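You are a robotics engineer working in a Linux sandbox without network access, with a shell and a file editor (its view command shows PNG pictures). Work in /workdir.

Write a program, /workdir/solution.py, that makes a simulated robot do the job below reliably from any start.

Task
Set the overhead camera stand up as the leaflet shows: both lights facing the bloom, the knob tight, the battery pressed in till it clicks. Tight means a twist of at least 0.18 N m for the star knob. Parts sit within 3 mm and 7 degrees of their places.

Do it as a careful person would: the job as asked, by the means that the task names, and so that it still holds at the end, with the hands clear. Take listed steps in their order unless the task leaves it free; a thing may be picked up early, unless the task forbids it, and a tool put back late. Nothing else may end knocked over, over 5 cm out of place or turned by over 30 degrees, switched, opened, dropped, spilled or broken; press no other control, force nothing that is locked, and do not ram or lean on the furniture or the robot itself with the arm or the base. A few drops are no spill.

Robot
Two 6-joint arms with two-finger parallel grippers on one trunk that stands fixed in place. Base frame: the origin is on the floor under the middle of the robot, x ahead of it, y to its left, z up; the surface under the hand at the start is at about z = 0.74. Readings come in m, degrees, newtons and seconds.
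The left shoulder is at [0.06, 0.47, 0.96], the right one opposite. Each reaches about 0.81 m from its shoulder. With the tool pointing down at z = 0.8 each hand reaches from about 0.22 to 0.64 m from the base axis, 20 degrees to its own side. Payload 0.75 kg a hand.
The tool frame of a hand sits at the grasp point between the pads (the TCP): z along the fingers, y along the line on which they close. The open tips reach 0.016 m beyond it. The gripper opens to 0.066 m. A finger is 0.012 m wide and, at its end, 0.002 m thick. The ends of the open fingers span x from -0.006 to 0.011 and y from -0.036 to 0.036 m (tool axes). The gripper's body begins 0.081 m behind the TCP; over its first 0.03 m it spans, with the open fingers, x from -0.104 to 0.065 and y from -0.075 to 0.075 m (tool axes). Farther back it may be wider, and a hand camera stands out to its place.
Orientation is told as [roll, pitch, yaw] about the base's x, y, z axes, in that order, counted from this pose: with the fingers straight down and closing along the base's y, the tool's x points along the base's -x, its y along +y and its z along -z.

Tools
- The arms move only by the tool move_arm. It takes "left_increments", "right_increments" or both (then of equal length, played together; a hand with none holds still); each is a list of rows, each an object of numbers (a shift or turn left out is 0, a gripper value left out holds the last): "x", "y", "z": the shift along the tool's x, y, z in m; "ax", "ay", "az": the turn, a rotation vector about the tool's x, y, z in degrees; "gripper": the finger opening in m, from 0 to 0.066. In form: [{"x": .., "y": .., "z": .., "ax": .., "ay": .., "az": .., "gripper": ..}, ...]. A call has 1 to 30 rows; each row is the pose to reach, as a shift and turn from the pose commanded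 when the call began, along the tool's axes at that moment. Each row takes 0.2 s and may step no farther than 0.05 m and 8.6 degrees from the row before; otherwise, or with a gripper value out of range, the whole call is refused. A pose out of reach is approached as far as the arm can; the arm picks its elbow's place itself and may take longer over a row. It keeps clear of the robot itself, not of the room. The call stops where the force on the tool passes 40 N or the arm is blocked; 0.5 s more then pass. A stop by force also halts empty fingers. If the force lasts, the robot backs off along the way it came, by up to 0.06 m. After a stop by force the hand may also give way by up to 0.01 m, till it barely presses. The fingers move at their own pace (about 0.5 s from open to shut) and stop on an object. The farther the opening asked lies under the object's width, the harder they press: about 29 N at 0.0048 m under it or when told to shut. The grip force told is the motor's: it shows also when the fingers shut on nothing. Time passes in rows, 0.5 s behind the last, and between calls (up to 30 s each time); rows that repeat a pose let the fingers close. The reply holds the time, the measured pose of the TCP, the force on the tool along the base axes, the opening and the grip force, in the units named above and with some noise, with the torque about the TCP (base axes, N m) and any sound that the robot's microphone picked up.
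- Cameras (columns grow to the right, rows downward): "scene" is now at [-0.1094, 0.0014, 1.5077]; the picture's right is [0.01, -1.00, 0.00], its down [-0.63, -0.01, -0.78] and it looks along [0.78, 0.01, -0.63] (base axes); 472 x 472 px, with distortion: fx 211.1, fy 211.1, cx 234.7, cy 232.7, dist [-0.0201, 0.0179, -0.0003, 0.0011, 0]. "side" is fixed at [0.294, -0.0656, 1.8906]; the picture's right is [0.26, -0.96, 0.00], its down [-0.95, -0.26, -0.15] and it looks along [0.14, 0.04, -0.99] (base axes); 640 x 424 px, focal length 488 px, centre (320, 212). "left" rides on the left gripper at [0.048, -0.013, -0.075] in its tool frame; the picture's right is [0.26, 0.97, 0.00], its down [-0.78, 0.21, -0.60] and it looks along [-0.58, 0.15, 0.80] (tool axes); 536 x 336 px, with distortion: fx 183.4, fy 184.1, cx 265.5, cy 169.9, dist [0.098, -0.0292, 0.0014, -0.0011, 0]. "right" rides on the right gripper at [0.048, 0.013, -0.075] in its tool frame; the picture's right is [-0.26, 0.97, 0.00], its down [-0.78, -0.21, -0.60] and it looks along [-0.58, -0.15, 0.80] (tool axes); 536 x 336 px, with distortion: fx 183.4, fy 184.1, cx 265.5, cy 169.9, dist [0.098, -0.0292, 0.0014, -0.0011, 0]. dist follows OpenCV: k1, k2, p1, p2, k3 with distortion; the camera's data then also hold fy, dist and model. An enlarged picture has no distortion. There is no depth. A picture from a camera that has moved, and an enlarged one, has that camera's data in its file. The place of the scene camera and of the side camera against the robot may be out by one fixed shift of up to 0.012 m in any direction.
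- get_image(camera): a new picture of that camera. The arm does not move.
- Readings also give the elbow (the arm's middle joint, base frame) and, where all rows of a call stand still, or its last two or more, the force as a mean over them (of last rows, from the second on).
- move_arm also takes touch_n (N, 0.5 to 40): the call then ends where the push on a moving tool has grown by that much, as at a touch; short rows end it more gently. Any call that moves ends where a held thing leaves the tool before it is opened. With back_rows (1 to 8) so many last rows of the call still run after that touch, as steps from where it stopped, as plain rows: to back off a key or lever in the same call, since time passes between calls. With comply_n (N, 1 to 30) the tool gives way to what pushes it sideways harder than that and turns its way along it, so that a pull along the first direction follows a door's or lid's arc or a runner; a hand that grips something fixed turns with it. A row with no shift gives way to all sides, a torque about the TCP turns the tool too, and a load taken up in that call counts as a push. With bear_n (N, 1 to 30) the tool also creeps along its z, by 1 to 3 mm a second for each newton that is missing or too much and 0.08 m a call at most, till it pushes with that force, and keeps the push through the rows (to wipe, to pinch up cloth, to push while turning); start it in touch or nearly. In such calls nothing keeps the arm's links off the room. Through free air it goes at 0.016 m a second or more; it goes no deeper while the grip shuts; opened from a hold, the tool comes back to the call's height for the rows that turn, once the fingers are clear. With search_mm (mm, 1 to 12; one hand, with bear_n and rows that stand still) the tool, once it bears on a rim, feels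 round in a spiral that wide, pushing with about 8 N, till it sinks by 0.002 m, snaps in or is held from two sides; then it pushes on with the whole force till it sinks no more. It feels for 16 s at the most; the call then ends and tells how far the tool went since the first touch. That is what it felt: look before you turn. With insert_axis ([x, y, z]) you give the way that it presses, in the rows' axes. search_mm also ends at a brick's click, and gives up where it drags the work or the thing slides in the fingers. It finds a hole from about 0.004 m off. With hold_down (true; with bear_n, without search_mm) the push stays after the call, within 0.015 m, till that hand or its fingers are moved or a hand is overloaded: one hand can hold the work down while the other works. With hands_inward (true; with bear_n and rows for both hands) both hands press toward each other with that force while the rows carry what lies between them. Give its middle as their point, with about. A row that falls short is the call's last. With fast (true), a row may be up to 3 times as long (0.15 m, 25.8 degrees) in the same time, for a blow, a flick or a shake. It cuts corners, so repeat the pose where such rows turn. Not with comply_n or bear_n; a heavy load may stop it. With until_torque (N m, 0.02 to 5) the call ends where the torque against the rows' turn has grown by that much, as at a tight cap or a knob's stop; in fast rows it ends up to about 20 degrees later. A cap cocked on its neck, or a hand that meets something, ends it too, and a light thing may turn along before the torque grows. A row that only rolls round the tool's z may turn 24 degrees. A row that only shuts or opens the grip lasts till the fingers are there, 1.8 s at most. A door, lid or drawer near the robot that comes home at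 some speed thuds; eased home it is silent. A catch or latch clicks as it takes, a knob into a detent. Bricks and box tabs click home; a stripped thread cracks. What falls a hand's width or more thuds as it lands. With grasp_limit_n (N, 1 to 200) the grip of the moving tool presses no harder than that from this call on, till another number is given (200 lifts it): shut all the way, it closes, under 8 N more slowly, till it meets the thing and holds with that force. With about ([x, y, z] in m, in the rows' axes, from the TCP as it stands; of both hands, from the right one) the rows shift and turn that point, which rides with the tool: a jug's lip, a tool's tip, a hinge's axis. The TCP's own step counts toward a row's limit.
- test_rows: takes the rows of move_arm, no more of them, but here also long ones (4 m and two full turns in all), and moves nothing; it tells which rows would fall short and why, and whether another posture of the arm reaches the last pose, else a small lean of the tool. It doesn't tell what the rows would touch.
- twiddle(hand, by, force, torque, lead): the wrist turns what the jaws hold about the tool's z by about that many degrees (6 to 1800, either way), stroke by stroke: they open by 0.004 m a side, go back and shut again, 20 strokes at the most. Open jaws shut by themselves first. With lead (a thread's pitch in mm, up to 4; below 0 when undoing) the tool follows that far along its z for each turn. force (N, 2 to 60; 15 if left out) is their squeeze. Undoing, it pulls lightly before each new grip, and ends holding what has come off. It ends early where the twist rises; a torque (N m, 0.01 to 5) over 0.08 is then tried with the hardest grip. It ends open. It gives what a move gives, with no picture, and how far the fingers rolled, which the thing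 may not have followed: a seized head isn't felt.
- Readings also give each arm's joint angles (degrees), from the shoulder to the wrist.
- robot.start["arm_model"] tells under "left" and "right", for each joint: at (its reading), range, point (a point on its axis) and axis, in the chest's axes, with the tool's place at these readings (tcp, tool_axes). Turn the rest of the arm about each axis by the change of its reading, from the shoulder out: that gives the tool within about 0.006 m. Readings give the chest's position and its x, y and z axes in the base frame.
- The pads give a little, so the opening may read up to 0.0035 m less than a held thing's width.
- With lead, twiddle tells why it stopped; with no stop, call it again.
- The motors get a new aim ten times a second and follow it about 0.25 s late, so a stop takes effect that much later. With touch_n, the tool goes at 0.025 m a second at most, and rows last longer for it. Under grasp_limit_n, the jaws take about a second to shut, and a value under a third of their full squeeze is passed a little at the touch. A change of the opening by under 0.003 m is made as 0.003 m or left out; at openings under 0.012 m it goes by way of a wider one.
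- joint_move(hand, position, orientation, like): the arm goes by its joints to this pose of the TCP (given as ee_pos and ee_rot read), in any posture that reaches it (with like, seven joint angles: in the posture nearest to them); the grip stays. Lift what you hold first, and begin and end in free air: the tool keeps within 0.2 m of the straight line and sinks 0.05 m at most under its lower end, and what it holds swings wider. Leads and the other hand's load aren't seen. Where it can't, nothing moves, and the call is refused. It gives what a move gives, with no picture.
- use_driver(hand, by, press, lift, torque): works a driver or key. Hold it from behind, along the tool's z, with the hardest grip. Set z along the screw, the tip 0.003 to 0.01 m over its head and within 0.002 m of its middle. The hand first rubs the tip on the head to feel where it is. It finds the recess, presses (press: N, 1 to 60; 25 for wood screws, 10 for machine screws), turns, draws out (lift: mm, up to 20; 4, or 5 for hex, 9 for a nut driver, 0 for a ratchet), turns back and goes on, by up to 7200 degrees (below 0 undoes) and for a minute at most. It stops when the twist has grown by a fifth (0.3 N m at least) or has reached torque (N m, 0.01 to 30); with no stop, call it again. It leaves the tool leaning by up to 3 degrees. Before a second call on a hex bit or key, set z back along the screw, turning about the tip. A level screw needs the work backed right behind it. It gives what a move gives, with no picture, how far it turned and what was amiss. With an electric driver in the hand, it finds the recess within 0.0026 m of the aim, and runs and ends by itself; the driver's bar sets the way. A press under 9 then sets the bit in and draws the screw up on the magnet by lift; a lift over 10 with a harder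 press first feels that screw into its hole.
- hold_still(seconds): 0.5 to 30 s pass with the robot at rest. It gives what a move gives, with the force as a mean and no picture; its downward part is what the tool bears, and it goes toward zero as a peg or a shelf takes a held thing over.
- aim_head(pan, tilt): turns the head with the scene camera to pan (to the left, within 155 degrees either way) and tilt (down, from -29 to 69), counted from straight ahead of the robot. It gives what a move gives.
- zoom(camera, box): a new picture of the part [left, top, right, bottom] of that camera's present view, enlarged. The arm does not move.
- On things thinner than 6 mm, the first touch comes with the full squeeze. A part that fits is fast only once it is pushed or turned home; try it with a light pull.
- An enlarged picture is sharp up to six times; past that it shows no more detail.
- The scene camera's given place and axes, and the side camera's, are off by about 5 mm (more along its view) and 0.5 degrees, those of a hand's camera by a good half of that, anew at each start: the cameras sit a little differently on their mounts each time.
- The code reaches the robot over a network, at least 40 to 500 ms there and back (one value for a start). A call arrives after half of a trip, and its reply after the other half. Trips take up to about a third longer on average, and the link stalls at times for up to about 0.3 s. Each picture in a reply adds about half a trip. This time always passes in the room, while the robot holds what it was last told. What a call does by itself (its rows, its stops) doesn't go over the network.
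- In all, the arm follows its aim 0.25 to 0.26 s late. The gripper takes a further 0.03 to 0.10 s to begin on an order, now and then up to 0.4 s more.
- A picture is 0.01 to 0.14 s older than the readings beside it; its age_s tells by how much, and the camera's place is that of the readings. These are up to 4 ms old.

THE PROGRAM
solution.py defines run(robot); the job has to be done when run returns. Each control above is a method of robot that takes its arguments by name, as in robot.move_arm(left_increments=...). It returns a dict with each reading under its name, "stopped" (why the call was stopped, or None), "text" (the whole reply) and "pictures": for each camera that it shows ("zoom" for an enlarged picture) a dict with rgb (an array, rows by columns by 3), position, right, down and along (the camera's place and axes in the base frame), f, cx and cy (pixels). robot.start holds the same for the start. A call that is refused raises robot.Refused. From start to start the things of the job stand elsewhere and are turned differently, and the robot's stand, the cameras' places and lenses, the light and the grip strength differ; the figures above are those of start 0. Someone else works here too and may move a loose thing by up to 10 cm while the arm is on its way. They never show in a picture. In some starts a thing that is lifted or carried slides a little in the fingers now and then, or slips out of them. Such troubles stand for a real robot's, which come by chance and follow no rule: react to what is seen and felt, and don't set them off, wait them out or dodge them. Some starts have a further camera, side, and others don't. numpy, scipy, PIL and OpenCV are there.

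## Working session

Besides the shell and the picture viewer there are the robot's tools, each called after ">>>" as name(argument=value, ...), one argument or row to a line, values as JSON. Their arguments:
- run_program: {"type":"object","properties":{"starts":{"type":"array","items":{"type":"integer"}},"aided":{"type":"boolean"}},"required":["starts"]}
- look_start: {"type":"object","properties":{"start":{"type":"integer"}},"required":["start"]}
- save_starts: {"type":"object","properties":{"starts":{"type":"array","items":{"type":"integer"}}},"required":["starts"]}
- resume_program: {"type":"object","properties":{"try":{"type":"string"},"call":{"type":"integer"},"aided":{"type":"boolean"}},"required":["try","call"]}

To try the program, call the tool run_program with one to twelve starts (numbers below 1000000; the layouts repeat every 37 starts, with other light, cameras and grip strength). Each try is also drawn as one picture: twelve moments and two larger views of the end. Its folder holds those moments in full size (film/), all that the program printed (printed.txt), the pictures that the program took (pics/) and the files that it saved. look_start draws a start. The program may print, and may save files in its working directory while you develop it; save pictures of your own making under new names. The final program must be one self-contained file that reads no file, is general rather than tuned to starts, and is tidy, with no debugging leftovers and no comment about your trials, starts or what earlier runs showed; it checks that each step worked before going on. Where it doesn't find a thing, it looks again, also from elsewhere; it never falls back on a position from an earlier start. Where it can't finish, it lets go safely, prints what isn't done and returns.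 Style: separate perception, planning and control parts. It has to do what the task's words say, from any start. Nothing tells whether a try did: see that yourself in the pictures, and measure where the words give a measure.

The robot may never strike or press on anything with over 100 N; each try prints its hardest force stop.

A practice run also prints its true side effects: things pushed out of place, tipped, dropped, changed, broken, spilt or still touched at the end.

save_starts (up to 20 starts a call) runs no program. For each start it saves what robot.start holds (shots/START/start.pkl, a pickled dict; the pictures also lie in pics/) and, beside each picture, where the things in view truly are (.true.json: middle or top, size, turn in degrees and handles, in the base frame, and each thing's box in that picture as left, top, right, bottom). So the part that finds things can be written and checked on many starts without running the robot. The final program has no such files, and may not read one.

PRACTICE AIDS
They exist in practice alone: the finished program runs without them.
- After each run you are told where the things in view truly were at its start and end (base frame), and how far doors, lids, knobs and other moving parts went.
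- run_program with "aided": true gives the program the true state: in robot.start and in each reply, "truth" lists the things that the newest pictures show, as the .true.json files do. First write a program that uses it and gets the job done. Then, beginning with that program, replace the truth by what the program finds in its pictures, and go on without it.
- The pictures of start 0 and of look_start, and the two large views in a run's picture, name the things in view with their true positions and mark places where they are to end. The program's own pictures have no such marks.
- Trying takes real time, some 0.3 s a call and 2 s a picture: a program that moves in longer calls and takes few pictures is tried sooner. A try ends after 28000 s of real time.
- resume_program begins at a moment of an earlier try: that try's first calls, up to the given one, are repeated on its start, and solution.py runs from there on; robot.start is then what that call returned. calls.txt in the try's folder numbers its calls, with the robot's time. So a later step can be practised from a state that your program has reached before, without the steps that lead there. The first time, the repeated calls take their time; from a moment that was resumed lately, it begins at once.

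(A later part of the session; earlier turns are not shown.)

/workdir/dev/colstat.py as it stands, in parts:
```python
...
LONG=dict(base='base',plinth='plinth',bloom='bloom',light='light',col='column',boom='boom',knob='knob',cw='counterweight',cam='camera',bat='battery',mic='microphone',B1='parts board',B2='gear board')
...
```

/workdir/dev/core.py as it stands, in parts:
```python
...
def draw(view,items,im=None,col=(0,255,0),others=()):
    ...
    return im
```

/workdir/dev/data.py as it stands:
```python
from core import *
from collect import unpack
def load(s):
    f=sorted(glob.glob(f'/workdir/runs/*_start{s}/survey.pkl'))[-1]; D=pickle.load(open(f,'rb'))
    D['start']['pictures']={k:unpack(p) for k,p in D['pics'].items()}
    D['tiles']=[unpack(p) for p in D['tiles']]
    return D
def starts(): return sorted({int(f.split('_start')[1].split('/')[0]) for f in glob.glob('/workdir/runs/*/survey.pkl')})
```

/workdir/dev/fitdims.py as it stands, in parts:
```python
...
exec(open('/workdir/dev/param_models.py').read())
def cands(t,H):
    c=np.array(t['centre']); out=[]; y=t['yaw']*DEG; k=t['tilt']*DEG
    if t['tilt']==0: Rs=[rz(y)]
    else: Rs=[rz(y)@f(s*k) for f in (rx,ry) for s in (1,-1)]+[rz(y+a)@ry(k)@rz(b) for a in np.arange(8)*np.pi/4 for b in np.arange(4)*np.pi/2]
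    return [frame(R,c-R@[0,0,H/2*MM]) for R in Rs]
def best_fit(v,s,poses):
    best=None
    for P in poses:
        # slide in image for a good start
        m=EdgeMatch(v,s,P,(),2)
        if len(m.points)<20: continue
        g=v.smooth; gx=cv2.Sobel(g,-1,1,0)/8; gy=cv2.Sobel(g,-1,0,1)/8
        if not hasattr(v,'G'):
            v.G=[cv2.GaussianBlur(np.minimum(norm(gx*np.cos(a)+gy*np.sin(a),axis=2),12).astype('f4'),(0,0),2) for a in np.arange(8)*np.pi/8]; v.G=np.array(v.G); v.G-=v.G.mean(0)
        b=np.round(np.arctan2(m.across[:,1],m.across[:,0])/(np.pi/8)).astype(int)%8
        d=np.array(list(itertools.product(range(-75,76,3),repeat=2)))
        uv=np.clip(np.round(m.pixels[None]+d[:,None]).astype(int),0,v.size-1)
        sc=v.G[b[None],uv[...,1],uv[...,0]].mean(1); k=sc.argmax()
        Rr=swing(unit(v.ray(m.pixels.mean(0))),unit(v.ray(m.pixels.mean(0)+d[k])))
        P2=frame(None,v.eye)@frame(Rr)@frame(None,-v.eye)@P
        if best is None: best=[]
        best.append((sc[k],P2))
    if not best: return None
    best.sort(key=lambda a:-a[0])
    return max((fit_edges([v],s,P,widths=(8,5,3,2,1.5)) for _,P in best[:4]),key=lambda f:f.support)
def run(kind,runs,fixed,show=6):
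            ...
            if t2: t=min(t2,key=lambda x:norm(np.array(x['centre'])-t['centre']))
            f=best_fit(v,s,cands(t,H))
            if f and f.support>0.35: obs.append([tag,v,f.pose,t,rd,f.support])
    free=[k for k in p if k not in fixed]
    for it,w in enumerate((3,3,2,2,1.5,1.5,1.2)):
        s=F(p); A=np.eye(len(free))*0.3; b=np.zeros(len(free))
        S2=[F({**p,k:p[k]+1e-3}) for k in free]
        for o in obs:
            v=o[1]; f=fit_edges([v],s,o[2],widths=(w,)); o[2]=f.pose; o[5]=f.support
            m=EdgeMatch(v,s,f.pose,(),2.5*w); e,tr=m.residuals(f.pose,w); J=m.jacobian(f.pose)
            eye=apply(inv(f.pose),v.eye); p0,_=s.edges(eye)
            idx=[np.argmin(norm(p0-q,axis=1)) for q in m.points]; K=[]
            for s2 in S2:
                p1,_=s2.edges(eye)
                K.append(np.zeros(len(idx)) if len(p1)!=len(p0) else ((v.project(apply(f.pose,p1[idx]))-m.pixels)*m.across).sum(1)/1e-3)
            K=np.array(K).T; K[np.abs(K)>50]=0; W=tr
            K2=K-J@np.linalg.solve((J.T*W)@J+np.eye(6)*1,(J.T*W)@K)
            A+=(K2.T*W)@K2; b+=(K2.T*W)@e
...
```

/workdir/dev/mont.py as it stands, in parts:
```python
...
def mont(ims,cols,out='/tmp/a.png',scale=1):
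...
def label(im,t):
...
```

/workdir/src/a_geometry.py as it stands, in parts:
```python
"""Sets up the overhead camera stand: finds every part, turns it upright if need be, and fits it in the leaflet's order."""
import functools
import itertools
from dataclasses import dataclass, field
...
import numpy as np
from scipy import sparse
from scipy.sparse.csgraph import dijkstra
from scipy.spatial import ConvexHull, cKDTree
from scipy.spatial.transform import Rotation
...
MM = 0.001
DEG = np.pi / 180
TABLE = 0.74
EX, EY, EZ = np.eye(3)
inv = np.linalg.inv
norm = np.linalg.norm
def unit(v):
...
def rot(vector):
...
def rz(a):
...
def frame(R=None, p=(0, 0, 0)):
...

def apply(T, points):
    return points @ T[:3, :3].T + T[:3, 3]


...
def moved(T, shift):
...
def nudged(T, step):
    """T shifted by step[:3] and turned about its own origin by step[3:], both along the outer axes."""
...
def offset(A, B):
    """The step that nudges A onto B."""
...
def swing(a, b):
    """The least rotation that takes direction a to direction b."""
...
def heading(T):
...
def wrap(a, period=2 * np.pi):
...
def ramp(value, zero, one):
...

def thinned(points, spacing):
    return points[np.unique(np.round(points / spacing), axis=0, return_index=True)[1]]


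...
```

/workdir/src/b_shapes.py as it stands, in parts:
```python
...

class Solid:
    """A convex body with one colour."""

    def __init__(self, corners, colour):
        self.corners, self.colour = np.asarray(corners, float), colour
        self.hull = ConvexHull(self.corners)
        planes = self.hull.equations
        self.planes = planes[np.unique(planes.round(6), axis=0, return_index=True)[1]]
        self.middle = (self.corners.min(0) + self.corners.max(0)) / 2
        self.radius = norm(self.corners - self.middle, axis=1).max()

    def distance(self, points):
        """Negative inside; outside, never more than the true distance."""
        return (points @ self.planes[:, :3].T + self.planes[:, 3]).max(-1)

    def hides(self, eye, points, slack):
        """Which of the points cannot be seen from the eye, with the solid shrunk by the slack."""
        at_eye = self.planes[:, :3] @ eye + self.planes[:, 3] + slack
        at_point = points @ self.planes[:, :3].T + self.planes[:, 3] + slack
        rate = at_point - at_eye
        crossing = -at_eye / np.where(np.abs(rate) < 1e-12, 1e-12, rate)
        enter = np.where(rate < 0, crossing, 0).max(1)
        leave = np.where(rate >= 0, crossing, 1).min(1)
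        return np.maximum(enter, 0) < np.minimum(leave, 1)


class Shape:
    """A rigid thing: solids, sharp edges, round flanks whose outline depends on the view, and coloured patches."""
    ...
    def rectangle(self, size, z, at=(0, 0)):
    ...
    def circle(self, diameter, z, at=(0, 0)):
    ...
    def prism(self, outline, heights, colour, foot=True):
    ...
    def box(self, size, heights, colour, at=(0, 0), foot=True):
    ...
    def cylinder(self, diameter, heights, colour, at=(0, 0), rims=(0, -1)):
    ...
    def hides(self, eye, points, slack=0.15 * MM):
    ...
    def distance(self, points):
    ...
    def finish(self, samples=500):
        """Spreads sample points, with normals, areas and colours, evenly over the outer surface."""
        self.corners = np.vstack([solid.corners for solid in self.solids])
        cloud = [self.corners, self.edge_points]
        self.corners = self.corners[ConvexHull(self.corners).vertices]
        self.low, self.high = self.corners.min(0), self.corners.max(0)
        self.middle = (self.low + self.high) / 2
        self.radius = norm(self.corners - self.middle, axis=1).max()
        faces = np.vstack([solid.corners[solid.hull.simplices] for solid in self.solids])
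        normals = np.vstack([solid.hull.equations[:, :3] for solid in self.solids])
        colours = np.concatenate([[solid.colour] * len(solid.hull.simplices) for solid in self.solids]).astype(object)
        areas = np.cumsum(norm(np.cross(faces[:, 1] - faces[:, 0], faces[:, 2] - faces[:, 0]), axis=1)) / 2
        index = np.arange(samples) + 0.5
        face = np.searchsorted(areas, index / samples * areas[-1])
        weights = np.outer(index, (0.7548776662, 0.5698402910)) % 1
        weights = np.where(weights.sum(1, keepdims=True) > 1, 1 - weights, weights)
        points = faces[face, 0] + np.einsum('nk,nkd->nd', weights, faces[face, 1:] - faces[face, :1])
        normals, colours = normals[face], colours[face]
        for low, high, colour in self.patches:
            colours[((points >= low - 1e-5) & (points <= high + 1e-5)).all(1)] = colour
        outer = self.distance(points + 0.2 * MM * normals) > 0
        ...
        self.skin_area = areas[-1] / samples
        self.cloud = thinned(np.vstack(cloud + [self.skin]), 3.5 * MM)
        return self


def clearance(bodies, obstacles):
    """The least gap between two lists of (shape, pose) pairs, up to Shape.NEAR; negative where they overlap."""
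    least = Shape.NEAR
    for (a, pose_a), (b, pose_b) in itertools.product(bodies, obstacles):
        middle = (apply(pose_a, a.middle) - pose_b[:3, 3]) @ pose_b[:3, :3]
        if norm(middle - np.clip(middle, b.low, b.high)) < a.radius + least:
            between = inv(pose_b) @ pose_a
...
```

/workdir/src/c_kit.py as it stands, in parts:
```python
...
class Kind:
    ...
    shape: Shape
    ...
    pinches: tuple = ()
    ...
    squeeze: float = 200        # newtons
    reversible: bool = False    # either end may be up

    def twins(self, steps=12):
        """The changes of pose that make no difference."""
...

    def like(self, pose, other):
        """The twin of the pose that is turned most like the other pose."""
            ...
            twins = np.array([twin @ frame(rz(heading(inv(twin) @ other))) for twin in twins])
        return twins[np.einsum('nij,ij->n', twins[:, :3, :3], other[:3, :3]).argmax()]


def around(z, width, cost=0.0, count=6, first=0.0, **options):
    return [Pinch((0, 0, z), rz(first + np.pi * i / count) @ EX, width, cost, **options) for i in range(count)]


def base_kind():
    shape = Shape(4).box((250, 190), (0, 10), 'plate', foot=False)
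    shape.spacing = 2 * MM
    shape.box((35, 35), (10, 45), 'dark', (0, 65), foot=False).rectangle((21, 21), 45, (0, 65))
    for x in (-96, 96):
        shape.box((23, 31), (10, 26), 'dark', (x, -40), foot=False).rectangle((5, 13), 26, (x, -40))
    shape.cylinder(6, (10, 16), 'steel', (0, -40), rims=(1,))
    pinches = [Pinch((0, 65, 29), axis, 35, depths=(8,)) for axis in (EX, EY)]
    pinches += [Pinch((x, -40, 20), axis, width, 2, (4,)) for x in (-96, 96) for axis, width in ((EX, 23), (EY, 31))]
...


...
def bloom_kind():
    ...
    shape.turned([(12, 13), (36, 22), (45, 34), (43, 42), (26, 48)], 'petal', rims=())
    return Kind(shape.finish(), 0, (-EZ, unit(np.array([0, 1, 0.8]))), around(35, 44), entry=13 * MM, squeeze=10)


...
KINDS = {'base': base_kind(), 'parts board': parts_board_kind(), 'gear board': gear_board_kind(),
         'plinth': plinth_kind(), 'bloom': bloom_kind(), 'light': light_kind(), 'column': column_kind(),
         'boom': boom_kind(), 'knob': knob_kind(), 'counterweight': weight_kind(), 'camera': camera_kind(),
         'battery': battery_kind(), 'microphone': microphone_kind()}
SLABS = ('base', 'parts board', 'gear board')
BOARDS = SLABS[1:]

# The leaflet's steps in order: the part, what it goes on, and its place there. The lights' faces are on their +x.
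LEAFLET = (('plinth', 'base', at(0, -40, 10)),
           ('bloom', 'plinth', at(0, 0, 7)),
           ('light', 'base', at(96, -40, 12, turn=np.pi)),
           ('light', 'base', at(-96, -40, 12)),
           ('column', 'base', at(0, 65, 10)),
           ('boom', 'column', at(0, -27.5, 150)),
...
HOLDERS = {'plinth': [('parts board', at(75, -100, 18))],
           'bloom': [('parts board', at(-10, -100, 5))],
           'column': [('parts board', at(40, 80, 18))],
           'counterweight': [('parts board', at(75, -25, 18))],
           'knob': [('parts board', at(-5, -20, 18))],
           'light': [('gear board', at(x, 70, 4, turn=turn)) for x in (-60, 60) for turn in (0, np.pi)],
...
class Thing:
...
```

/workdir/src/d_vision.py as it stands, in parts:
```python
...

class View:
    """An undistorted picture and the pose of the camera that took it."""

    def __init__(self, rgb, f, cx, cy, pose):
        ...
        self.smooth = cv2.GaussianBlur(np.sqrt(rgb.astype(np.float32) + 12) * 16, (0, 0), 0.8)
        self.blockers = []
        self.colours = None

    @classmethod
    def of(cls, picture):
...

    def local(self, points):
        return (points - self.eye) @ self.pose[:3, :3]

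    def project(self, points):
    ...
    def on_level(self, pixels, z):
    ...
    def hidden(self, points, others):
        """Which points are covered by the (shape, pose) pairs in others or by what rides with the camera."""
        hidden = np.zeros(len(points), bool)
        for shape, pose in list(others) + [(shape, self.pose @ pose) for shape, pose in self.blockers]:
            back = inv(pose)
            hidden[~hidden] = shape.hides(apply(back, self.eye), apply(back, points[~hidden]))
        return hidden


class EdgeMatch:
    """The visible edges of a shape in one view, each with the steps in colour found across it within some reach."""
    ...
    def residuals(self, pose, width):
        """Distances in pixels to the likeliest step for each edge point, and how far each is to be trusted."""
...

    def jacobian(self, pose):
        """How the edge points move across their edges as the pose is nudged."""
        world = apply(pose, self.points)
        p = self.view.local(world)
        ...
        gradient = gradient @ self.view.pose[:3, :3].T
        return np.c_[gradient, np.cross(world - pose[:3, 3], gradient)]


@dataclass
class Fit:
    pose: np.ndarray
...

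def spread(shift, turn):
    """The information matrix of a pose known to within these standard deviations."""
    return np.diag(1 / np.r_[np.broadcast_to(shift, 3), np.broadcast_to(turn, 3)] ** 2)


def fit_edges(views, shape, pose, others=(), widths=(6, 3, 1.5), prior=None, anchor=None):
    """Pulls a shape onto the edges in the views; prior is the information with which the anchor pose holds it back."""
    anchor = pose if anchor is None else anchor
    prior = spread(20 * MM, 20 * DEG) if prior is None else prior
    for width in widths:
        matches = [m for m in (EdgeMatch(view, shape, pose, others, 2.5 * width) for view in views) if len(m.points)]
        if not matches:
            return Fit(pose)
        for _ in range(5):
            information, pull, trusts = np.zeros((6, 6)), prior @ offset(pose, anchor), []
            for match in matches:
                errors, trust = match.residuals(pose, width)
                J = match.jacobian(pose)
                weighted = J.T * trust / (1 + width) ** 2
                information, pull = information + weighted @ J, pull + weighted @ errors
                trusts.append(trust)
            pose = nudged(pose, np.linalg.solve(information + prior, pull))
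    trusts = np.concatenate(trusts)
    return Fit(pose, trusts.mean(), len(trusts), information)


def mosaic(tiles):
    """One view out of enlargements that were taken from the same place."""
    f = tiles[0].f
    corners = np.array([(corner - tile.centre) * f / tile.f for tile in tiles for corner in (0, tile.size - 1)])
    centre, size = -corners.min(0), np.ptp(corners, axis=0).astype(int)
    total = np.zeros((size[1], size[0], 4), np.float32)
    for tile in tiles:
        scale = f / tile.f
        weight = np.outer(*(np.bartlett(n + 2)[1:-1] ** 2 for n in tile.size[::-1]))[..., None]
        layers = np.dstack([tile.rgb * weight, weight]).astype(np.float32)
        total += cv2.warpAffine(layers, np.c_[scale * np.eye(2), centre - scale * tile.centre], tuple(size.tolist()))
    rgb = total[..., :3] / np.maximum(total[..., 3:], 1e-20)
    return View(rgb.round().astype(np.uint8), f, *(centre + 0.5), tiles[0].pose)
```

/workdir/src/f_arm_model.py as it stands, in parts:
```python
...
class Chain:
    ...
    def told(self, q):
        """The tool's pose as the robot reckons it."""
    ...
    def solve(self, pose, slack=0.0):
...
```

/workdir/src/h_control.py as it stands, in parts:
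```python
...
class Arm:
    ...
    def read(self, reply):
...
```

```bash
cd /workdir && python3 - <<'E'
import re
p='src/d_vision.py'; s=open(p).read()
i=s.index('@dataclass\nclass Fit'); j=s.index('def mosaic')
mos=s[j:]
head=s[:i]
head=head.replace('''        self.blockers = []
        self.colours = None
''','''        self.blockers = []      # (shape, pose) pairs, in the camera's frame, of the robot's parts that are in view
        self.doubt = 1.0        # how far its pose may be off, in multiples of the usual
''')
head=head.replace('''    def local(self, points):''','''    @functools.cached_property
    def palette(self):
        return Palette(self.rgb)

    def local(self, points):''')
head=head.replace('''        for shape, pose in list(others) + [(shape, self.pose @ pose) for shape, pose in self.blockers]:
            back = inv(pose)
            hidden[~hidden] = shape.hides(apply(back, self.eye), apply(back, points[~hidden]))
        return hidden
''','''        for shape, pose in self._with_blockers(others):
            back = inv(pose)
            hidden[~hidden] = shape.hides(apply(back, self.eye), apply(back, points[~hidden]))
        return hidden

    def silhouette(self, others):
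        """Which pixels show one of the (shape, pose) pairs or what rides with the camera."""
        mask = np.zeros(self.rgb.shape[:2], np.uint8)
        for shape, pose in self._with_blockers(others):
            for solid in shape.solids:
                corners = apply(pose, solid.corners)
                corners = corners[self.local(corners)[:, 2] > 0.01]
                if len(corners) > 2:
                    cv2.fillConvexPoly(mask, cv2.convexHull(self.project(corners).round().astype(np.int32)), 1)
        return mask > 0

    def _with_blockers(self, others):
        return list(others) + [(shape, self.pose @ pose) for shape, pose in self.blockers]


'''+mos.rstrip()+'\n')
head=head.replace('''class View:''','''class Palette:
    """Tells the kit's colours apart by redness, blueness and brightness: logarithms, counted from the table's wood."""

    USUAL_WOOD = np.array([0.17, -0.35, 4.9], np.float32)
    SOFTNESS = (0.06, 0.06, 0.2)
    RANGES = {'wood': ((-0.12, 0.2), (-0.22, 0.16), (-1.2, 0.8)),
              'plate': ((-0.33, -0.07), (0.2, 0.48), (-0.8, 1.0)),
              'white': ((-0.33, -0.04), (0.16, 0.48), (-0.65, 1.5)),
              'hollow': ((-0.33, -0.02), (0.12, 0.48), (-3, 0.1)),
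              'steel': ((-0.33, 0.0), (0.12, 0.5), (-1.0, 1.5)),
              'dark': ((-0.36, 0.12), (0.05, 0.5), (-5, -0.45)),
              'blue': ((-3, -0.33), (0.42, 3), (-3, 1.5)),
              'teal': ((-3, -0.4), (-0.3, 0.38), (-3, 1.5)),
              'red': ((0.55, 3), (-0.32, 0.6), (-4, 1.5)),
              'petal': ((0.5, 3), (-3, -0.14), (-4, 1.5)),
              'brass': ((-0.2, 0.58), (-3, -0.42), (-2, 1.5)),
              'led': ((-0.25, 0.3), (-3, -0.22), (-1.0, 1.5))}

    def __init__(self, rgb):
        red, green, blue = cv2.split(np.log(cv2.GaussianBlur(rgb.astype(np.float32), (0, 0), 1) + 8))
        tones = np.dstack([red - green, blue - green, green])
        sample = tones[::5, ::5].reshape(-1, 3)
        wooden = sample[(np.abs(sample - self.USUAL_WOOD) < (0.15, 0.2, 1.0)).all(1)]
        self.tones = tones - np.median(np.vstack([wooden, np.tile(self.USUAL_WOOD, (200, 1))]), axis=0)
        self.layers = {}

    def __getitem__(self, colour):
        """How much each pixel looks like that colour, from 0 to 1."""
        if colour not in self.layers:
            layer = np.ones(self.tones.shape[:2], np.float32)
            for tone, (low, high), soft in zip(cv2.split(self.tones), self.RANGES[colour], self.SOFTNESS):
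                layer *= ramp(np.minimum(tone - low, high - tone), -soft, soft)
            self.layers[colour] = layer
        return self.layers[colour]


class View:''')
head=head.replace('''    def jacobian(self, pose):
        """How the edge points move across their edges as the pose is nudged."""
        world = apply(pose, self.points)''','''    def jacobian(self, pose, pivot):
        """How the edge points move across their edges as the shape is shifted, and turned about the pivot."""
        world = apply(pose, self.points)''').replace("np.cross(world - pose[:3, 3], gradient)]","np.cross(world - pivot, gradient)]")
tail='''def spread(shift, turn):
    """The information matrix of a pose known to within these standard deviations."""
    return np.diag(1 / np.r_[np.broadcast_to(shift, 3), np.broadcast_to(turn, 3)] ** 2)


def shifted_to(information, lever):
    """The information on a pose, restated for turns about a point that lies off the old pivot by minus the lever."""
    change = np.eye(6)
    change[:3, 3:] = np.cross(lever, np.eye(3))
    return change.T @ information @ change


@dataclass
class Fit:
    """A shape at a pose. Before fitting, information tells how well that is known; after it, what the edges told."""
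    shape: Shape
    pose: np.ndarray
    information: np.ndarray = field(default_factory=lambda: spread(20 * MM, 20 * DEG))
    support: float = 0.0        # the share of its visible edges that were found
    count: int = 0


def fit_edges(views, guesses, others=(), widths=(6, 3, 1.5), focus=None):
    """Pulls shapes onto the edges in the views, each of which may shift by its doubt; edges near a focus count most."""
    views, poses, count = [copy.copy(view) for view in views], [guess.pose for guess in guesses], len(guesses)
    pivot = apply(poses[0], guesses[0].shape.middle) if focus is None else focus
    priors = [guess.information for guess in guesses]
    priors += [spread(1.2 * MM, 0.3 * DEG) / (view.doubt ** 2 + 1e-6) for view in views]
    prior, drift = block_diag(*priors), np.zeros((len(priors), 6))
    for width in widths:
        bodies = [(guess.shape, pose) for guess, pose in zip(guesses, poses)]
        matches = [(i, count + j, EdgeMatch(view, *body, bodies[:i] + bodies[i + 1:] + list(others), 2.5 * width))
                   for i, body in enumerate(bodies) for j, view in enumerate(views)]
        matches = [entry for entry in matches if len(entry[2].points)]
        for _ in range(4):
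            information, pull, trusts = np.zeros_like(prior), -prior @ drift.ravel(), [[] for _ in guesses]
            for i, j, match in matches:
                errors, trust = match.residuals(poses[i], width)
                trusts[i].extend(trust)
                if focus is not None:
                    trust = trust / (1 + (norm(apply(poses[i], match.points) - focus, axis=1) / 0.04) ** 2)
                J = np.hstack([match.jacobian(poses[i], poses[i][:3, 3]), -match.jacobian(poses[i], pivot)])
                weighted, index = J.T * trust / (1 + width) ** 2, np.r_[6 * i:6 * i + 6, 6 * j:6 * j + 6]
                information[np.ix_(index, index)] += weighted @ J
                pull[index] += weighted @ errors
            steps = np.linalg.solve(information + prior, pull).reshape(-1, 6)
            drift += steps
            poses = [nudged(pose, step) for pose, step in zip(poses, steps)]
            for view, step in zip(views, steps[count:]):
                view.pose = moved(nudged(moved(np.eye(4), pivot), step) @ moved(view.pose, -pivot), 0)
    return [Fit(guess.shape, pose, information[6 * i:6 * i + 6, 6 * i:6 * i + 6], sum(trust) / max(len(trust), 1), len(trust))
            for i, (guess, pose, trust) in enumerate(zip(guesses, poses, trusts))]
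'''
tail=tail.replace("moved(nudged(moved(np.eye(4), pivot), step) @ moved(view.pose, -pivot), 0)","frame(rot(step[3:]), pivot + step[:3]) @ moved(view.pose, -pivot)")
open(p,'w').write(head+tail)
p='src/a_geometry.py'; s=open(p).read()
s=s.replace("import functools\n","import copy\nimport functools\n").replace("from scipy import sparse\n","from scipy import sparse\nfrom scipy.linalg import block_diag\n")
s=s.replace('''def apply(T, points):
    return points @ T[:3, :3].T + T[:3, 3]
''','''def frames(rotations, positions):
    T = np.tile(np.eye(4), (len(rotations), 1, 1))
    T[:, :3, :3], T[:, :3, 3] = rotations, positions
    return T


def apply(T, points):
    return points @ T[:3, :3].T + T[:3, 3]


def apply_all(poses, points):
    """The same points under each of many poses."""
    return points @ poses[:, :3, :3].transpose(0, 2, 1) + poses[:, None, :3, 3]
''')
s=s.replace('''def thinned(''','''def directions(count):
    """Unit vectors spread evenly over the sphere."""
    z, turn = 1 - (2 * np.arange(count) + 1) / count, np.arange(count) * np.pi * (3 - np.sqrt(5))
    return np.c_[np.sqrt(1 - z * z) * np.cos(turn), np.sqrt(1 - z * z) * np.sin(turn), z]


def thinned(''')
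open(p,'w').write(s)
E
cat > src/e_search.py <<'E'


# ======================================================================================================================
# Perception: finding the table, the slabs on it and the loose parts
# ======================================================================================================================

class Overhead:
    """A layer of a view as seen from straight above, on a grid that can be turned about its middle."""

    CELL, HALF, MIDDLE = 4 * MM, 230, np.array([0.45, 0.0])

    def __init__(self, view, layer, z=TABLE):
        cells = np.stack(np.meshgrid(*[np.arange(2 * self.HALF + 1)] * 2, indexing='ij'), -1)
        pixels = view.project(np.dstack([self.places(cells), np.full(cells.shape[:2], z)]))
        self.grid = cv2.remap(cv2.GaussianBlur(layer, (0, 0), 1.5), pixels.astype(np.float32), None, cv2.INTER_LINEAR,
                              borderMode=cv2.BORDER_REPLICATE)

    def places(self, cells, turn=0.0):
        return self.MIDDLE + (np.asarray(cells) - self.HALF) * self.CELL @ rz(turn)[:2, :2].T

    def cells(self, places):
        return np.clip(np.round((places[..., :2] - self.MIDDLE) / self.CELL).astype(int) + self.HALF, 0, 2 * self.HALF)

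    def turned(self, turn):
        matrix = cv2.getRotationMatrix2D((self.HALF, self.HALF), -turn / DEG, 1)
        return cv2.warpAffine(self.grid, matrix, self.grid.shape, borderMode=cv2.BORDER_REPLICATE)

    def rises(self, turn, axis):
        """Where the layer steps up (1) or down (-1) along an axis of the turned grid."""
        grid = self.turned(turn)
        return np.clip((np.roll(grid, -1, axis) - np.roll(grid, 1, axis)) / 0.2, -1, 1)

    def rectangles(self, size, count):
        """The poses of the rectangles of that size whose outlines stand out best."""
        length, width = np.round(np.array(size) / self.CELL / 2).astype(int)
        found = []
        for turn in np.arange(0, 180, 2) * DEG:
            ends, sides = cv2.blur(self.rises(turn, 0), (2 * width + 1, 1)), cv2.blur(self.rises(turn, 1), (1, 2 * length + 1))
            score = np.roll(ends, length, 0) - np.roll(ends, -length, 0) + np.roll(sides, width, 1) - np.roll(sides, -width, 1)
            for _ in range(2):
                cell = np.unravel_index(score.argmax(), score.shape)
                found.append((score[cell], frame(rz(turn), [*self.places(cell, turn), TABLE])))
                cv2.circle(score, (int(cell[1]), int(cell[0])), int(width), 0, -1)
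        poses = []
        for _, pose in sorted(found, key=lambda entry: -entry[0]):
            if all(norm(offset(pose, other)[:3]) > 0.02 or abs(wrap(heading(pose) - heading(other), np.pi)) > 0.3 for other in poses):
                poses.append(pose)
                if len(poses) == count:
                    break
        return poses

    def border(self, turns, near, far, along):
        """The innermost long straight step up, near to far from the middle: a frame on it whose x points inward."""
        rows = slice(self.HALF - int(far / self.CELL), self.HALF - int(near / self.CELL))
        columns = slice(*(self.HALF + int(end / self.CELL) for end in along))
        scores = np.array([np.percentile(self.rises(turn, 0)[rows, columns], (30, 45, 60), axis=1).mean(0) for turn in turns])
        innermost = np.flatnonzero(scores.max(0) >= 0.7 * scores.max())[-1]
        turn = turns[scores[:, max(innermost - 1, 0):innermost + 1].sum(1).argmax()]
        return frame(rz(turn), [*self.places((rows.start + innermost, self.HALF), turn), TABLE])


def disc(radius):
    return cv2.getStructuringElement(cv2.MORPH_ELLIPSE, (2 * int(radius) + 1,) * 2)


def bulk(layer, radius):
    """Those areas of a layer that are wider than any loose part."""
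    small = cv2.resize(layer, None, fx=8 / radius, fy=8 / radius, interpolation=cv2.INTER_AREA)
    small = cv2.morphologyEx(cv2.morphologyEx(small, cv2.MORPH_CLOSE, disc(2)), cv2.MORPH_OPEN, disc(8))
    return cv2.resize(cv2.dilate(small, disc(2)), layer.shape[::-1])


class Bench:
    """What is known of the table and of all that stands on it."""

    def __init__(self):
        self.slabs = {name: Thing(name) for name in SLABS}
        self.parts = [Thing(name) for name, _, _ in LEAFLET]
        self.front = self.wall = self.leaflet = self.bare = None

    def __getitem__(self, name):
        return self.slabs.get(name) or next(part for part in self.parts if part.name == name)

    def things(self, but=()):
        return [thing for thing in [*self.slabs.values(), *self.parts] if thing.pose is not None and thing not in but]

    def bodies(self, but=()):
        return [(thing.shape, thing.pose) for thing in self.things(but)]

    def ground(self, points):
        """The height of the table, or of the slab on it, under each point."""
        heights = np.full(points.shape[:-1], TABLE)
        for slab in self.slabs.values():
            if slab.pose is not None:
                top = slab.shape.solids[0].corners.max(0)
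                local = (points[..., :2] - slab.pose[:2, 3]) @ slab.pose[:2, :2]
                heights[(np.abs(local[..., 0]) < top[0]) & (np.abs(local[..., 1]) < top[1])] = TABLE + top[2]
        return heights

    def heights(self, shape, poses):
        """How far a shape is above the ground at each of the poses."""
        points = apply_all(poses, shape.outline)
        return (points[..., 2] - self.ground(points)).min(1)

    def inside(self, points):
        """How far the points lie from the table's front edge and from the wall."""
        return np.min([(points[..., :2] - edge[:2, 3]) @ edge[:2, 0] for edge in (self.front, self.wall)], axis=0)

    def holders(self, name):
        return [self.slabs[board].pose @ place for board, place in HOLDERS.get(name, ()) if self.slabs[board].pose is not None]

    def foreign(self, view):
        """Which pixels show something off the table, or the leaflet."""
        pixels = np.stack(np.meshgrid(*(np.arange(0, n, 8) for n in view.size)), -1) + 3.5
        points = view.on_level(pixels, TABLE)
        off = (self.inside(points) < -0.01) | (norm(points[..., :2] - (0.3, 0), axis=-1) > 0.8)
        if self.leaflet:
            off |= self.leaflet.distance(moved_points(points, 0.01 * EZ).reshape(-1, 3)).reshape(off.shape) < 0
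        return np.kron(off, np.ones((8, 8), bool))[:view.size[1], :view.size[0]]


def find_table(view, bench):
    """Finds the table's front edge, the wall at its right, the leaflet and the bare wood."""
    palette = view.palette
    lit = Overhead(view, palette['wood'] * (palette.tones[..., 2] + 1.5))
    bench.front = lit.border(np.arange(-14, 14.1, 0.5) * DEG, 0.12, 0.38, (-0.45, 0.45))
    bench.wall = lit.border(heading(bench.front) + np.arange(88, 92.1, 0.5) * DEG, 0.55, 0.88, (-0.3, 0.1))
    bench.bare = Overhead(view, palette['wood'])
    paper = Overhead(view, palette['white'])
    places = paper.places(np.stack(np.indices(paper.grid.shape), -1))
    mask = ((paper.grid > 0.5) & (bench.inside(places) > 0.02) & (np.abs(places[..., 1]) < 0.6)).astype(np.uint8)
    if bench['base'].pose is not None:
        mask[bench.ground(np.dstack([places, mask])) > TABLE] = 0
    mask = cv2.morphologyEx(cv2.morphologyEx(mask, cv2.MORPH_OPEN, disc(1)), cv2.MORPH_CLOSE, disc(2))
    blobs = max(cv2.findContours(mask, cv2.RETR_EXTERNAL, cv2.CHAIN_APPROX_SIMPLE)[0], key=cv2.contourArea, default=None)
    if blobs is not None and cv2.contourArea(blobs) * paper.CELL ** 2 > 0.02:
        filled = cv2.morphologyEx(cv2.drawContours(0 * mask, [blobs], 0, 1, -1), cv2.MORPH_OPEN, disc(9))
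        outline = places[filled > 0]
        outline = outline[outline[:, 0] < outline[:, 0].min() + 0.12]
        corners = cv2.boxPoints(cv2.minAreaRect(outline.astype(np.float32)))
        bench.leaflet = Shape(30).prism(corners / MM, (TABLE / MM, TABLE / MM + 270), 'white').finish(100)


def flat(pose):
    return frame(rz(heading(pose)), [*pose[:2, 3], TABLE])


ON_TABLE = spread((15 * MM, 15 * MM, 0.3 * MM), (0.4 * DEG, 0.4 * DEG, 6 * DEG))


def find_slabs(view, bench):
    """Finds the base, which is greyer than all around it, and the two boards, which are lighter."""
    palette = view.palette
    view = copy.copy(view)
    view.doubt = 0
    taken = []
    for name in SLABS:
        shape = KINDS[name].shape
        top = shape.solids[0].corners.max(0)
        layer = 0.4 * palette['plate'] if name == 'base' else palette.tones[..., 2] * palette['wood']
        poses = [pose for pose in Overhead(view, layer, TABLE + top[2]).rectangles(2 * top[:2], 6) if 0.2 < pose[0, 3] < 0.7]
        for pose in poses:
            for half_turn in (0, np.pi):
                fit, = fit_edges([view], [Fit(shape, pose @ frame(rz(half_turn)), ON_TABLE)], widths=(5, 2.5, 1.5))
                taken.append((fit.support, name, flat(fit.pose)))
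    found = {}
    for support, name, pose in sorted(taken, key=lambda entry: -entry[0]):
        if name not in found and support > 0.35 and all(norm(pose[:2, 3] - other[:2, 3]) > 0.17 for other in found.values()):
            found[name] = pose
    for name, slab in bench.slabs.items():
        slab.pose = found.get(name)


class Evidence:
    """How well poses of one shape agree with the colours in some views; what other things explain counts for nothing."""

    PIXEL = 1.2 * MM

    def __init__(self, views, shape, near, others, bench=None):
        self.shape, self.views, self.layers = shape, views, []
        self.colours, self.index = np.unique(shape.skin_colours, return_inverse=True)
        for view in views:
            pixel = norm(near - view.eye) / view.f
            known = view.silhouette(others) if bench is None else view.silhouette(others) | bench.foreign(view)
            layers = [np.where(known, -0.1, self._layer(view.palette, colour, pixel)) for colour in self.colours]
            size = np.maximum(view.size * min(pixel / self.PIXEL, 1), 8).astype(int)
            layers = [cv2.resize(layer.astype(np.float32), tuple(size.tolist()), interpolation=cv2.INTER_AREA) for layer in layers]
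            self.layers.append(np.pad(layers, ((0, 0), (1, 1), (1, 1)), constant_values=-0.1))

    @staticmethod
    def _layer(palette, colour, pixel):
        if colour == 'led':
            return 1.8 * cv2.morphologyEx(palette['led'], cv2.MORPH_CLOSE, disc(3 * MM / pixel)) - 0.8 - palette['dark']
        if colour in ('mirror', 'stalk'):
            return 0.5 * palette['steel']
        if colour == 'steel':
            return 1.4 * palette['steel'] - 0.4
        if colour in ('blue', 'brass'):
            return 2 * palette[colour] * (1 - 0.8 * bulk(palette[colour], 0.036 / pixel)) - 1
        return 2 * palette[colour] - 1

    def scores(self, poses, stride=1):
        """About 1 where the whole shape lies on its own colours, and about -1 where none of it does."""
        shape, total = self.shape, 0
        skin, normals, index = shape.skin[::stride], shape.skin_normals[::stride], self.index[::stride]
        for view, layers in zip(self.views, self.layers):
            towards = unit(np.einsum('nij,ni->nj', poses[:, :3, :3], view.eye - poses[:, :3, 3]) - shape.middle)
            weights = np.maximum(towards @ normals.T, 0) * shape.exposure[(towards @ SIGHT_LINES.T).argmax(1), ::stride]
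            points, size = apply_all(inv(view.pose) @ poses, skin), np.array(layers.shape[:0:-1]) - 2
            pixels = view.centre + 0.5 + view.f * points[..., :2] / np.maximum(points[..., 2:], 1e-3)
            pixels = np.clip(pixels * (size / view.size) + 1, 0, size + 1).astype(int)
            total = total + (weights * layers[index, pixels[..., 1], pixels[..., 0]]).sum(1)
        return total * 4 / len(skin) / len(self.views)

    def peaks(self, count):
        """The pixels of the first view around which the shape's main colour is thickest."""
        layer = self.layers[0][np.bincount(self.index, self.colours[self.index] != 'mirror').argmax()]
        layer = cv2.GaussianBlur(np.maximum(layer, 0), (0, 0), 5)
        peaks = []
        while len(peaks) < count and layer.max() > 0.12:
            row, column = np.unravel_index(layer.argmax(), layer.shape)
            peaks.append((column - 0.5, row - 0.5))
            cv2.circle(layer, (int(column), int(row)), int(max(0.5 * self.shape.radius, 0.02) / self.PIXEL), 0, -1)
        return np.reshape(peaks, (-1, 2)) * self.views[0].size / (np.array(layer.shape[::-1]) - 2)


def climb(score, poses, pivot, shifts, turns, rounds=12, children=20):
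    """Improves each of the poses by ever smaller random steps, turning it about a pivot given in its own frame."""
    random = np.random.default_rng(0)
    poses, best = score(poses)
    for scale in np.geomspace(1, 0.12, rounds):
        trials = np.repeat(poses, children, axis=0)
        steps = random.normal(size=(len(trials), 6)) * np.r_[shifts, turns] * scale * (random.random((len(trials), 6)) < 0.6)
        rotations = Rotation.from_rotvec(steps[:, 3:]).as_matrix() @ trials[:, :3, :3]
        trials, scores = score(frames(rotations, (trials[:, :3, :3] - rotations) @ pivot + trials[:, :3, 3] + steps[:, :3]))
        winners = scores.reshape(-1, children).argmax(1) + np.arange(len(poses)) * children
        better = scores[winners] > best
        poses[better], best[better] = trials[winners[better]], scores[winners[better]]
    return poses, best


def find_part(views, thing, bench, near=None, within=0.06):
    """Searches the views for a part, anywhere or near a point; gives the best fit and its score, or None and 0."""
    kind, shape, eye = thing.kind, thing.shape, views[0].eye
    others = [(other.shape, other.pose) for other in bench.things([thing]) if other.name not in SLABS]
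    if bench['base'].pose is not None:
        others.append((SOCKETS, bench['base'].pose))
    evidence = Evidence(views, shape, np.array([0.45, 0, TABLE]) if near is None else near, others, bench)
    middles = views[0].on_level(evidence.peaks(6 if near is None else 3), TABLE + 0.02)
    holders = bench.holders(thing.name)
    if near is not None:
        middles = np.vstack([near, middles[norm(middles - near, axis=1) < within]])
        holders = [pose for pose in holders if norm(apply(pose, shape.middle) - near) < within]
    rests = np.array([twin[:3, :3].T @ rest for rest in kind.rests for twin in kind.twins()])

    def lowered(poses):
        """The poses moved along the line of sight till they lie on the ground."""
        for _ in range(2):
            sight = apply_all(poses, shape.middle[None])[:, 0] - eye
            poses = moved(poses, sight * (-bench.heights(shape, poses) / sight[:, 2])[:, None])
        return poses

    def score(poses):
        poses = lowered(poses) if len(views) == 1 else poses
        level = np.arccos(np.clip((poses[:, 2, :3] @ rests.T).max(1), -1, 1))
        height = bench.heights(shape, poses)
        return poses, evidence.scores(poses, 3) - 0.15 * level - 3 * np.abs(height) - 20 * np.maximum(-height - 3 * MM, 0)

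    starts = []
    for middle, rest in itertools.product(middles, kind.rests):
        rotations = np.array([rz(turn) @ swing(rest, EZ) for turn in np.arange(24) * np.pi / 12])
        poses = lowered(frames(rotations, middle - rotations @ shape.middle))
        starts += [half[evidence.scores(half, 3).argmax()] for half in np.split(poses, 4)]
    candidates = []
    if starts:
        reach = max(0.3 * shape.radius, 6 * MM)
        poses, scores = climb(score, np.array(starts), shape.middle, (reach, reach, 0.6 * reach), (0.2, 0.2, 0.35), 4)
        poses, scores = climb(score, poses[np.argsort(-scores)[:24]], shape.middle, (reach / 2,) * 3, (0.2, 0.2, 0.2))
        for pose in poses[np.argsort(-scores)]:
            if len(candidates) < 5 and not any(thing.kind.same(pose, other.pose, 3 * MM, 15 * DEG) for other in candidates):
                candidates.append(Fit(shape, pose, shifted_to(spread((5 * MM, 5 * MM, 2 * MM), 8 * DEG), pose[:3, :3] @ shape.middle)))
    loose = len(candidates)
    holders = sorted(holders, key=lambda pose: -evidence.scores(pose[None])[0])[:4]
    candidates += [Fit(shape, pose, spread(1.5 * MM, (1.5 * DEG, 1.5 * DEG, 8 * DEG))) for pose in holders]
    best = (None, 0)
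    for i, candidate in enumerate(candidates):
        fit, = fit_edges(views, [candidate], bench.bodies([thing]), (3, 1.5) if len(views) == 1 else (7, 4, 2))
        merit = evidence.scores(fit.pose[None])[0] + kind.crispness * (fit.support - 0.4) + 0.05 * (i >= loose)
        if merit > best[1]:
            best = (fit, merit)
    return best
E
python3 - <<'E'
p='/workdir/src/e_search.py'; s=open(p).read()
s=s.replace("moved_points(points, 0.01 * EZ)","(points + 0.01 * EZ)"); open(p,'w').write(s)
p='/workdir/src/b_shapes.py'; s=open(p).read()
s=s.replace('''class Solid:''','''SIGHT_LINES = directions(120)


class Solid:''')
s=s.replace('''        self.cloud = thinned(np.vstack(cloud + [self.skin]), 3.5 * MM)
        return self
''','''        self.cloud = thinned(np.vstack(cloud + [self.skin]), 3.5 * MM)
        self.outline = np.vstack([self.corners, self.skin[::8]])
        return self

    @functools.cached_property
    def exposure(self):
        """For each of the sight lines, which points of the skin are not covered by another of the solids."""
        lifted = self.skin + 0.3 * MM * self.skin_normals
        return np.array([~self.hides(self.middle + line, lifted) | (self.skin_normals @ line < 0.1) for line in SIGHT_LINES])
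''')
open(p,'w').write(s)
p='/workdir/src/c_kit.py'; s=open(p).read()
s=s.replace('''    reversible: bool = False    # either end may be up
''','''    reversible: bool = False    # either end may be up
    crispness: float = 1.0      # how far its edges can be relied on
''')
s=s.replace('''        return twins[np.einsum('nij,ij->n', twins[:, :3, :3], other[:3, :3]).argmax()]
''','''        return twins[np.einsum('nij,ij->n', twins[:, :3, :3], other[:3, :3]).argmax()]

    def gap(self, pose, other):
        """How far apart the part's middles are at two poses, and how far it is turned between them."""
        pose = self.like(pose, other)
        return norm(apply(pose, self.shape.middle) - apply(other, self.shape.middle)), norm(offset(pose, other)[3:])

    def same(self, pose, other, shift, turn):
        return bool(np.all(np.less(self.gap(pose, other), (shift, turn))))
''')
s=s.replace('''def base_kind():
    shape = Shape(4).box((250, 190), (0, 10), 'plate', foot=False)
    shape.spacing = 2 * MM
    shape.box((35, 35), (10, 45), 'dark', (0, 65), foot=False).rectangle((21, 21), 45, (0, 65))
    for x in (-96, 96):
        shape.box((23, 31), (10, 26), 'dark', (x, -40), foot=False).rectangle((5, 13), 26, (x, -40))
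    shape.cylinder(6, (10, 16), 'steel', (0, -40), rims=(1,))
''','''def with_sockets(shape):
    shape.spacing = 2 * MM
    shape.box((35, 35), (10, 45), 'dark', (0, 65), foot=False).rectangle((21, 21), 45, (0, 65))
    for x in (-96, 96):
        shape.box((23, 31), (10, 26), 'dark', (x, -40), foot=False).rectangle((5, 13), 26, (x, -40))
    return shape.cylinder(6, (10, 16), 'steel', (0, -40), rims=(1,))


def base_kind():
    shape = with_sockets(Shape(4).box((250, 190), (0, 10), 'plate', foot=False))
''')
s=s.replace("entry=13 * MM, squeeze=10)","entry=13 * MM, squeeze=10,\n                crispness=0.2)")
s=s.replace("BOARDS = SLABS[1:]\n","BOARDS = SLABS[1:]\nSOCKETS = with_sockets(Shape()).finish(200)\n")
open(p,'w').write(s)
p='/workdir/dev/fitdims.py'; s=open(p).read()
s=s.replace("fit_edges([v],s,P,widths=(8,5,3,2,1.5))","fit1(v,s,P,(8,5,3,2,1.5))").replace("f=fit_edges([v],s,o[2],widths=(w,))","f=fit1(v,s,o[2],(w,))").replace("m.jacobian(f.pose)","m.jacobian(f.pose,f.pose[:3,3])")
s=s.replace("def cands(","def fit1(v,s,P,w):\n    v=copy.copy(v); v.doubt=0; return fit_edges([v],[Fit(s,P)],widths=w)[0]\ndef cands(")
open(p,'w').write(s)
E
cat > dev/t_slab.py <<'E'
from data import *
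import time
from colstat import LONG
ims=[]
for s in ([int(a) for a in sys.argv[1:]] or starts()):
    D=load(s); V=mosaic([View.of(t) for t in D['tiles']]); b=Bench(); t0=time.time(); find_slabs(V,b); t1=time.time(); find_table(V,b); t2=time.time()
    o=f'{s} {t1-t0:.1f} {t2-t1:.1f} '
    for t in D['truth']:
        n=LONG.get(short.get(t['name']))
        if n in SLABS: P=b[n].pose; o+=f' {n[:5]} '+('None' if P is None else '%.0f,%.0f,%.1f'%(*((P[:2,3]-t['centre'][:2])*1e3),wrap(heading(P)-t['yaw']*DEG)/DEG))
    print(o,'front %.3f %.0f wall %.3f'%(b.front[0,3],heading(b.front)/DEG,b.wall[1,3]))
    im=V.rgb.copy(); im[b.foreign(V)]//=3
    for th in b.things(): draw(V,[(th.shape,th.pose)],im)
    ims.append(label(cv2.resize(im,(640,232),interpolation=cv2.INTER_AREA),str(s)))
mont(ims,3)
E
cd dev && python3 t_slab.py
```

```text
4 0.9 0.1  base -3,7,0.4 front 0.254 -0 wall -0.724
8 0.9 0.1  base -10,6,-0.3 front 0.246 -0 wall -0.588
10 0.9 0.1  base -13,-5,0.1 front 0.242 -0 wall -0.740
11 0.8 0.1  base -5,-9,0.3 front 0.222 -0 wall -0.687
12 1.0 0.1  base 6,3,0.7 front 0.258 0 wall -0.736
18 0.9 0.1  base -1,-3,-0.3 front 0.222 -0 wall -0.743
20 0.9 0.1  base -13,0,0.7 front 0.290 -0 wall -0.679
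22 0.9 0.1  base 3,4,0.9 front 0.258 0 wall -0.720
23 0.9 0.1  base -3,1,-0.5 front 0.222 -1 wall -0.727
24 0.9 0.1  base 15,-4,0.6 front 0.238 0 wall -0.704
27 1.0 0.1  base 10,3,-0.0 front 0.262 0 wall -0.680
29 0.9 0.1  base 2,7,-0.1 gear  1,8,-0.2 front 0.226 -1 wall -0.771
31 1.0 0.1  base -0,-10,-0.1 front 0.254 -0 wall -0.743
34 1.0 0.1  base 15,13,0.4 front 0.266 0 wall -0.724
```

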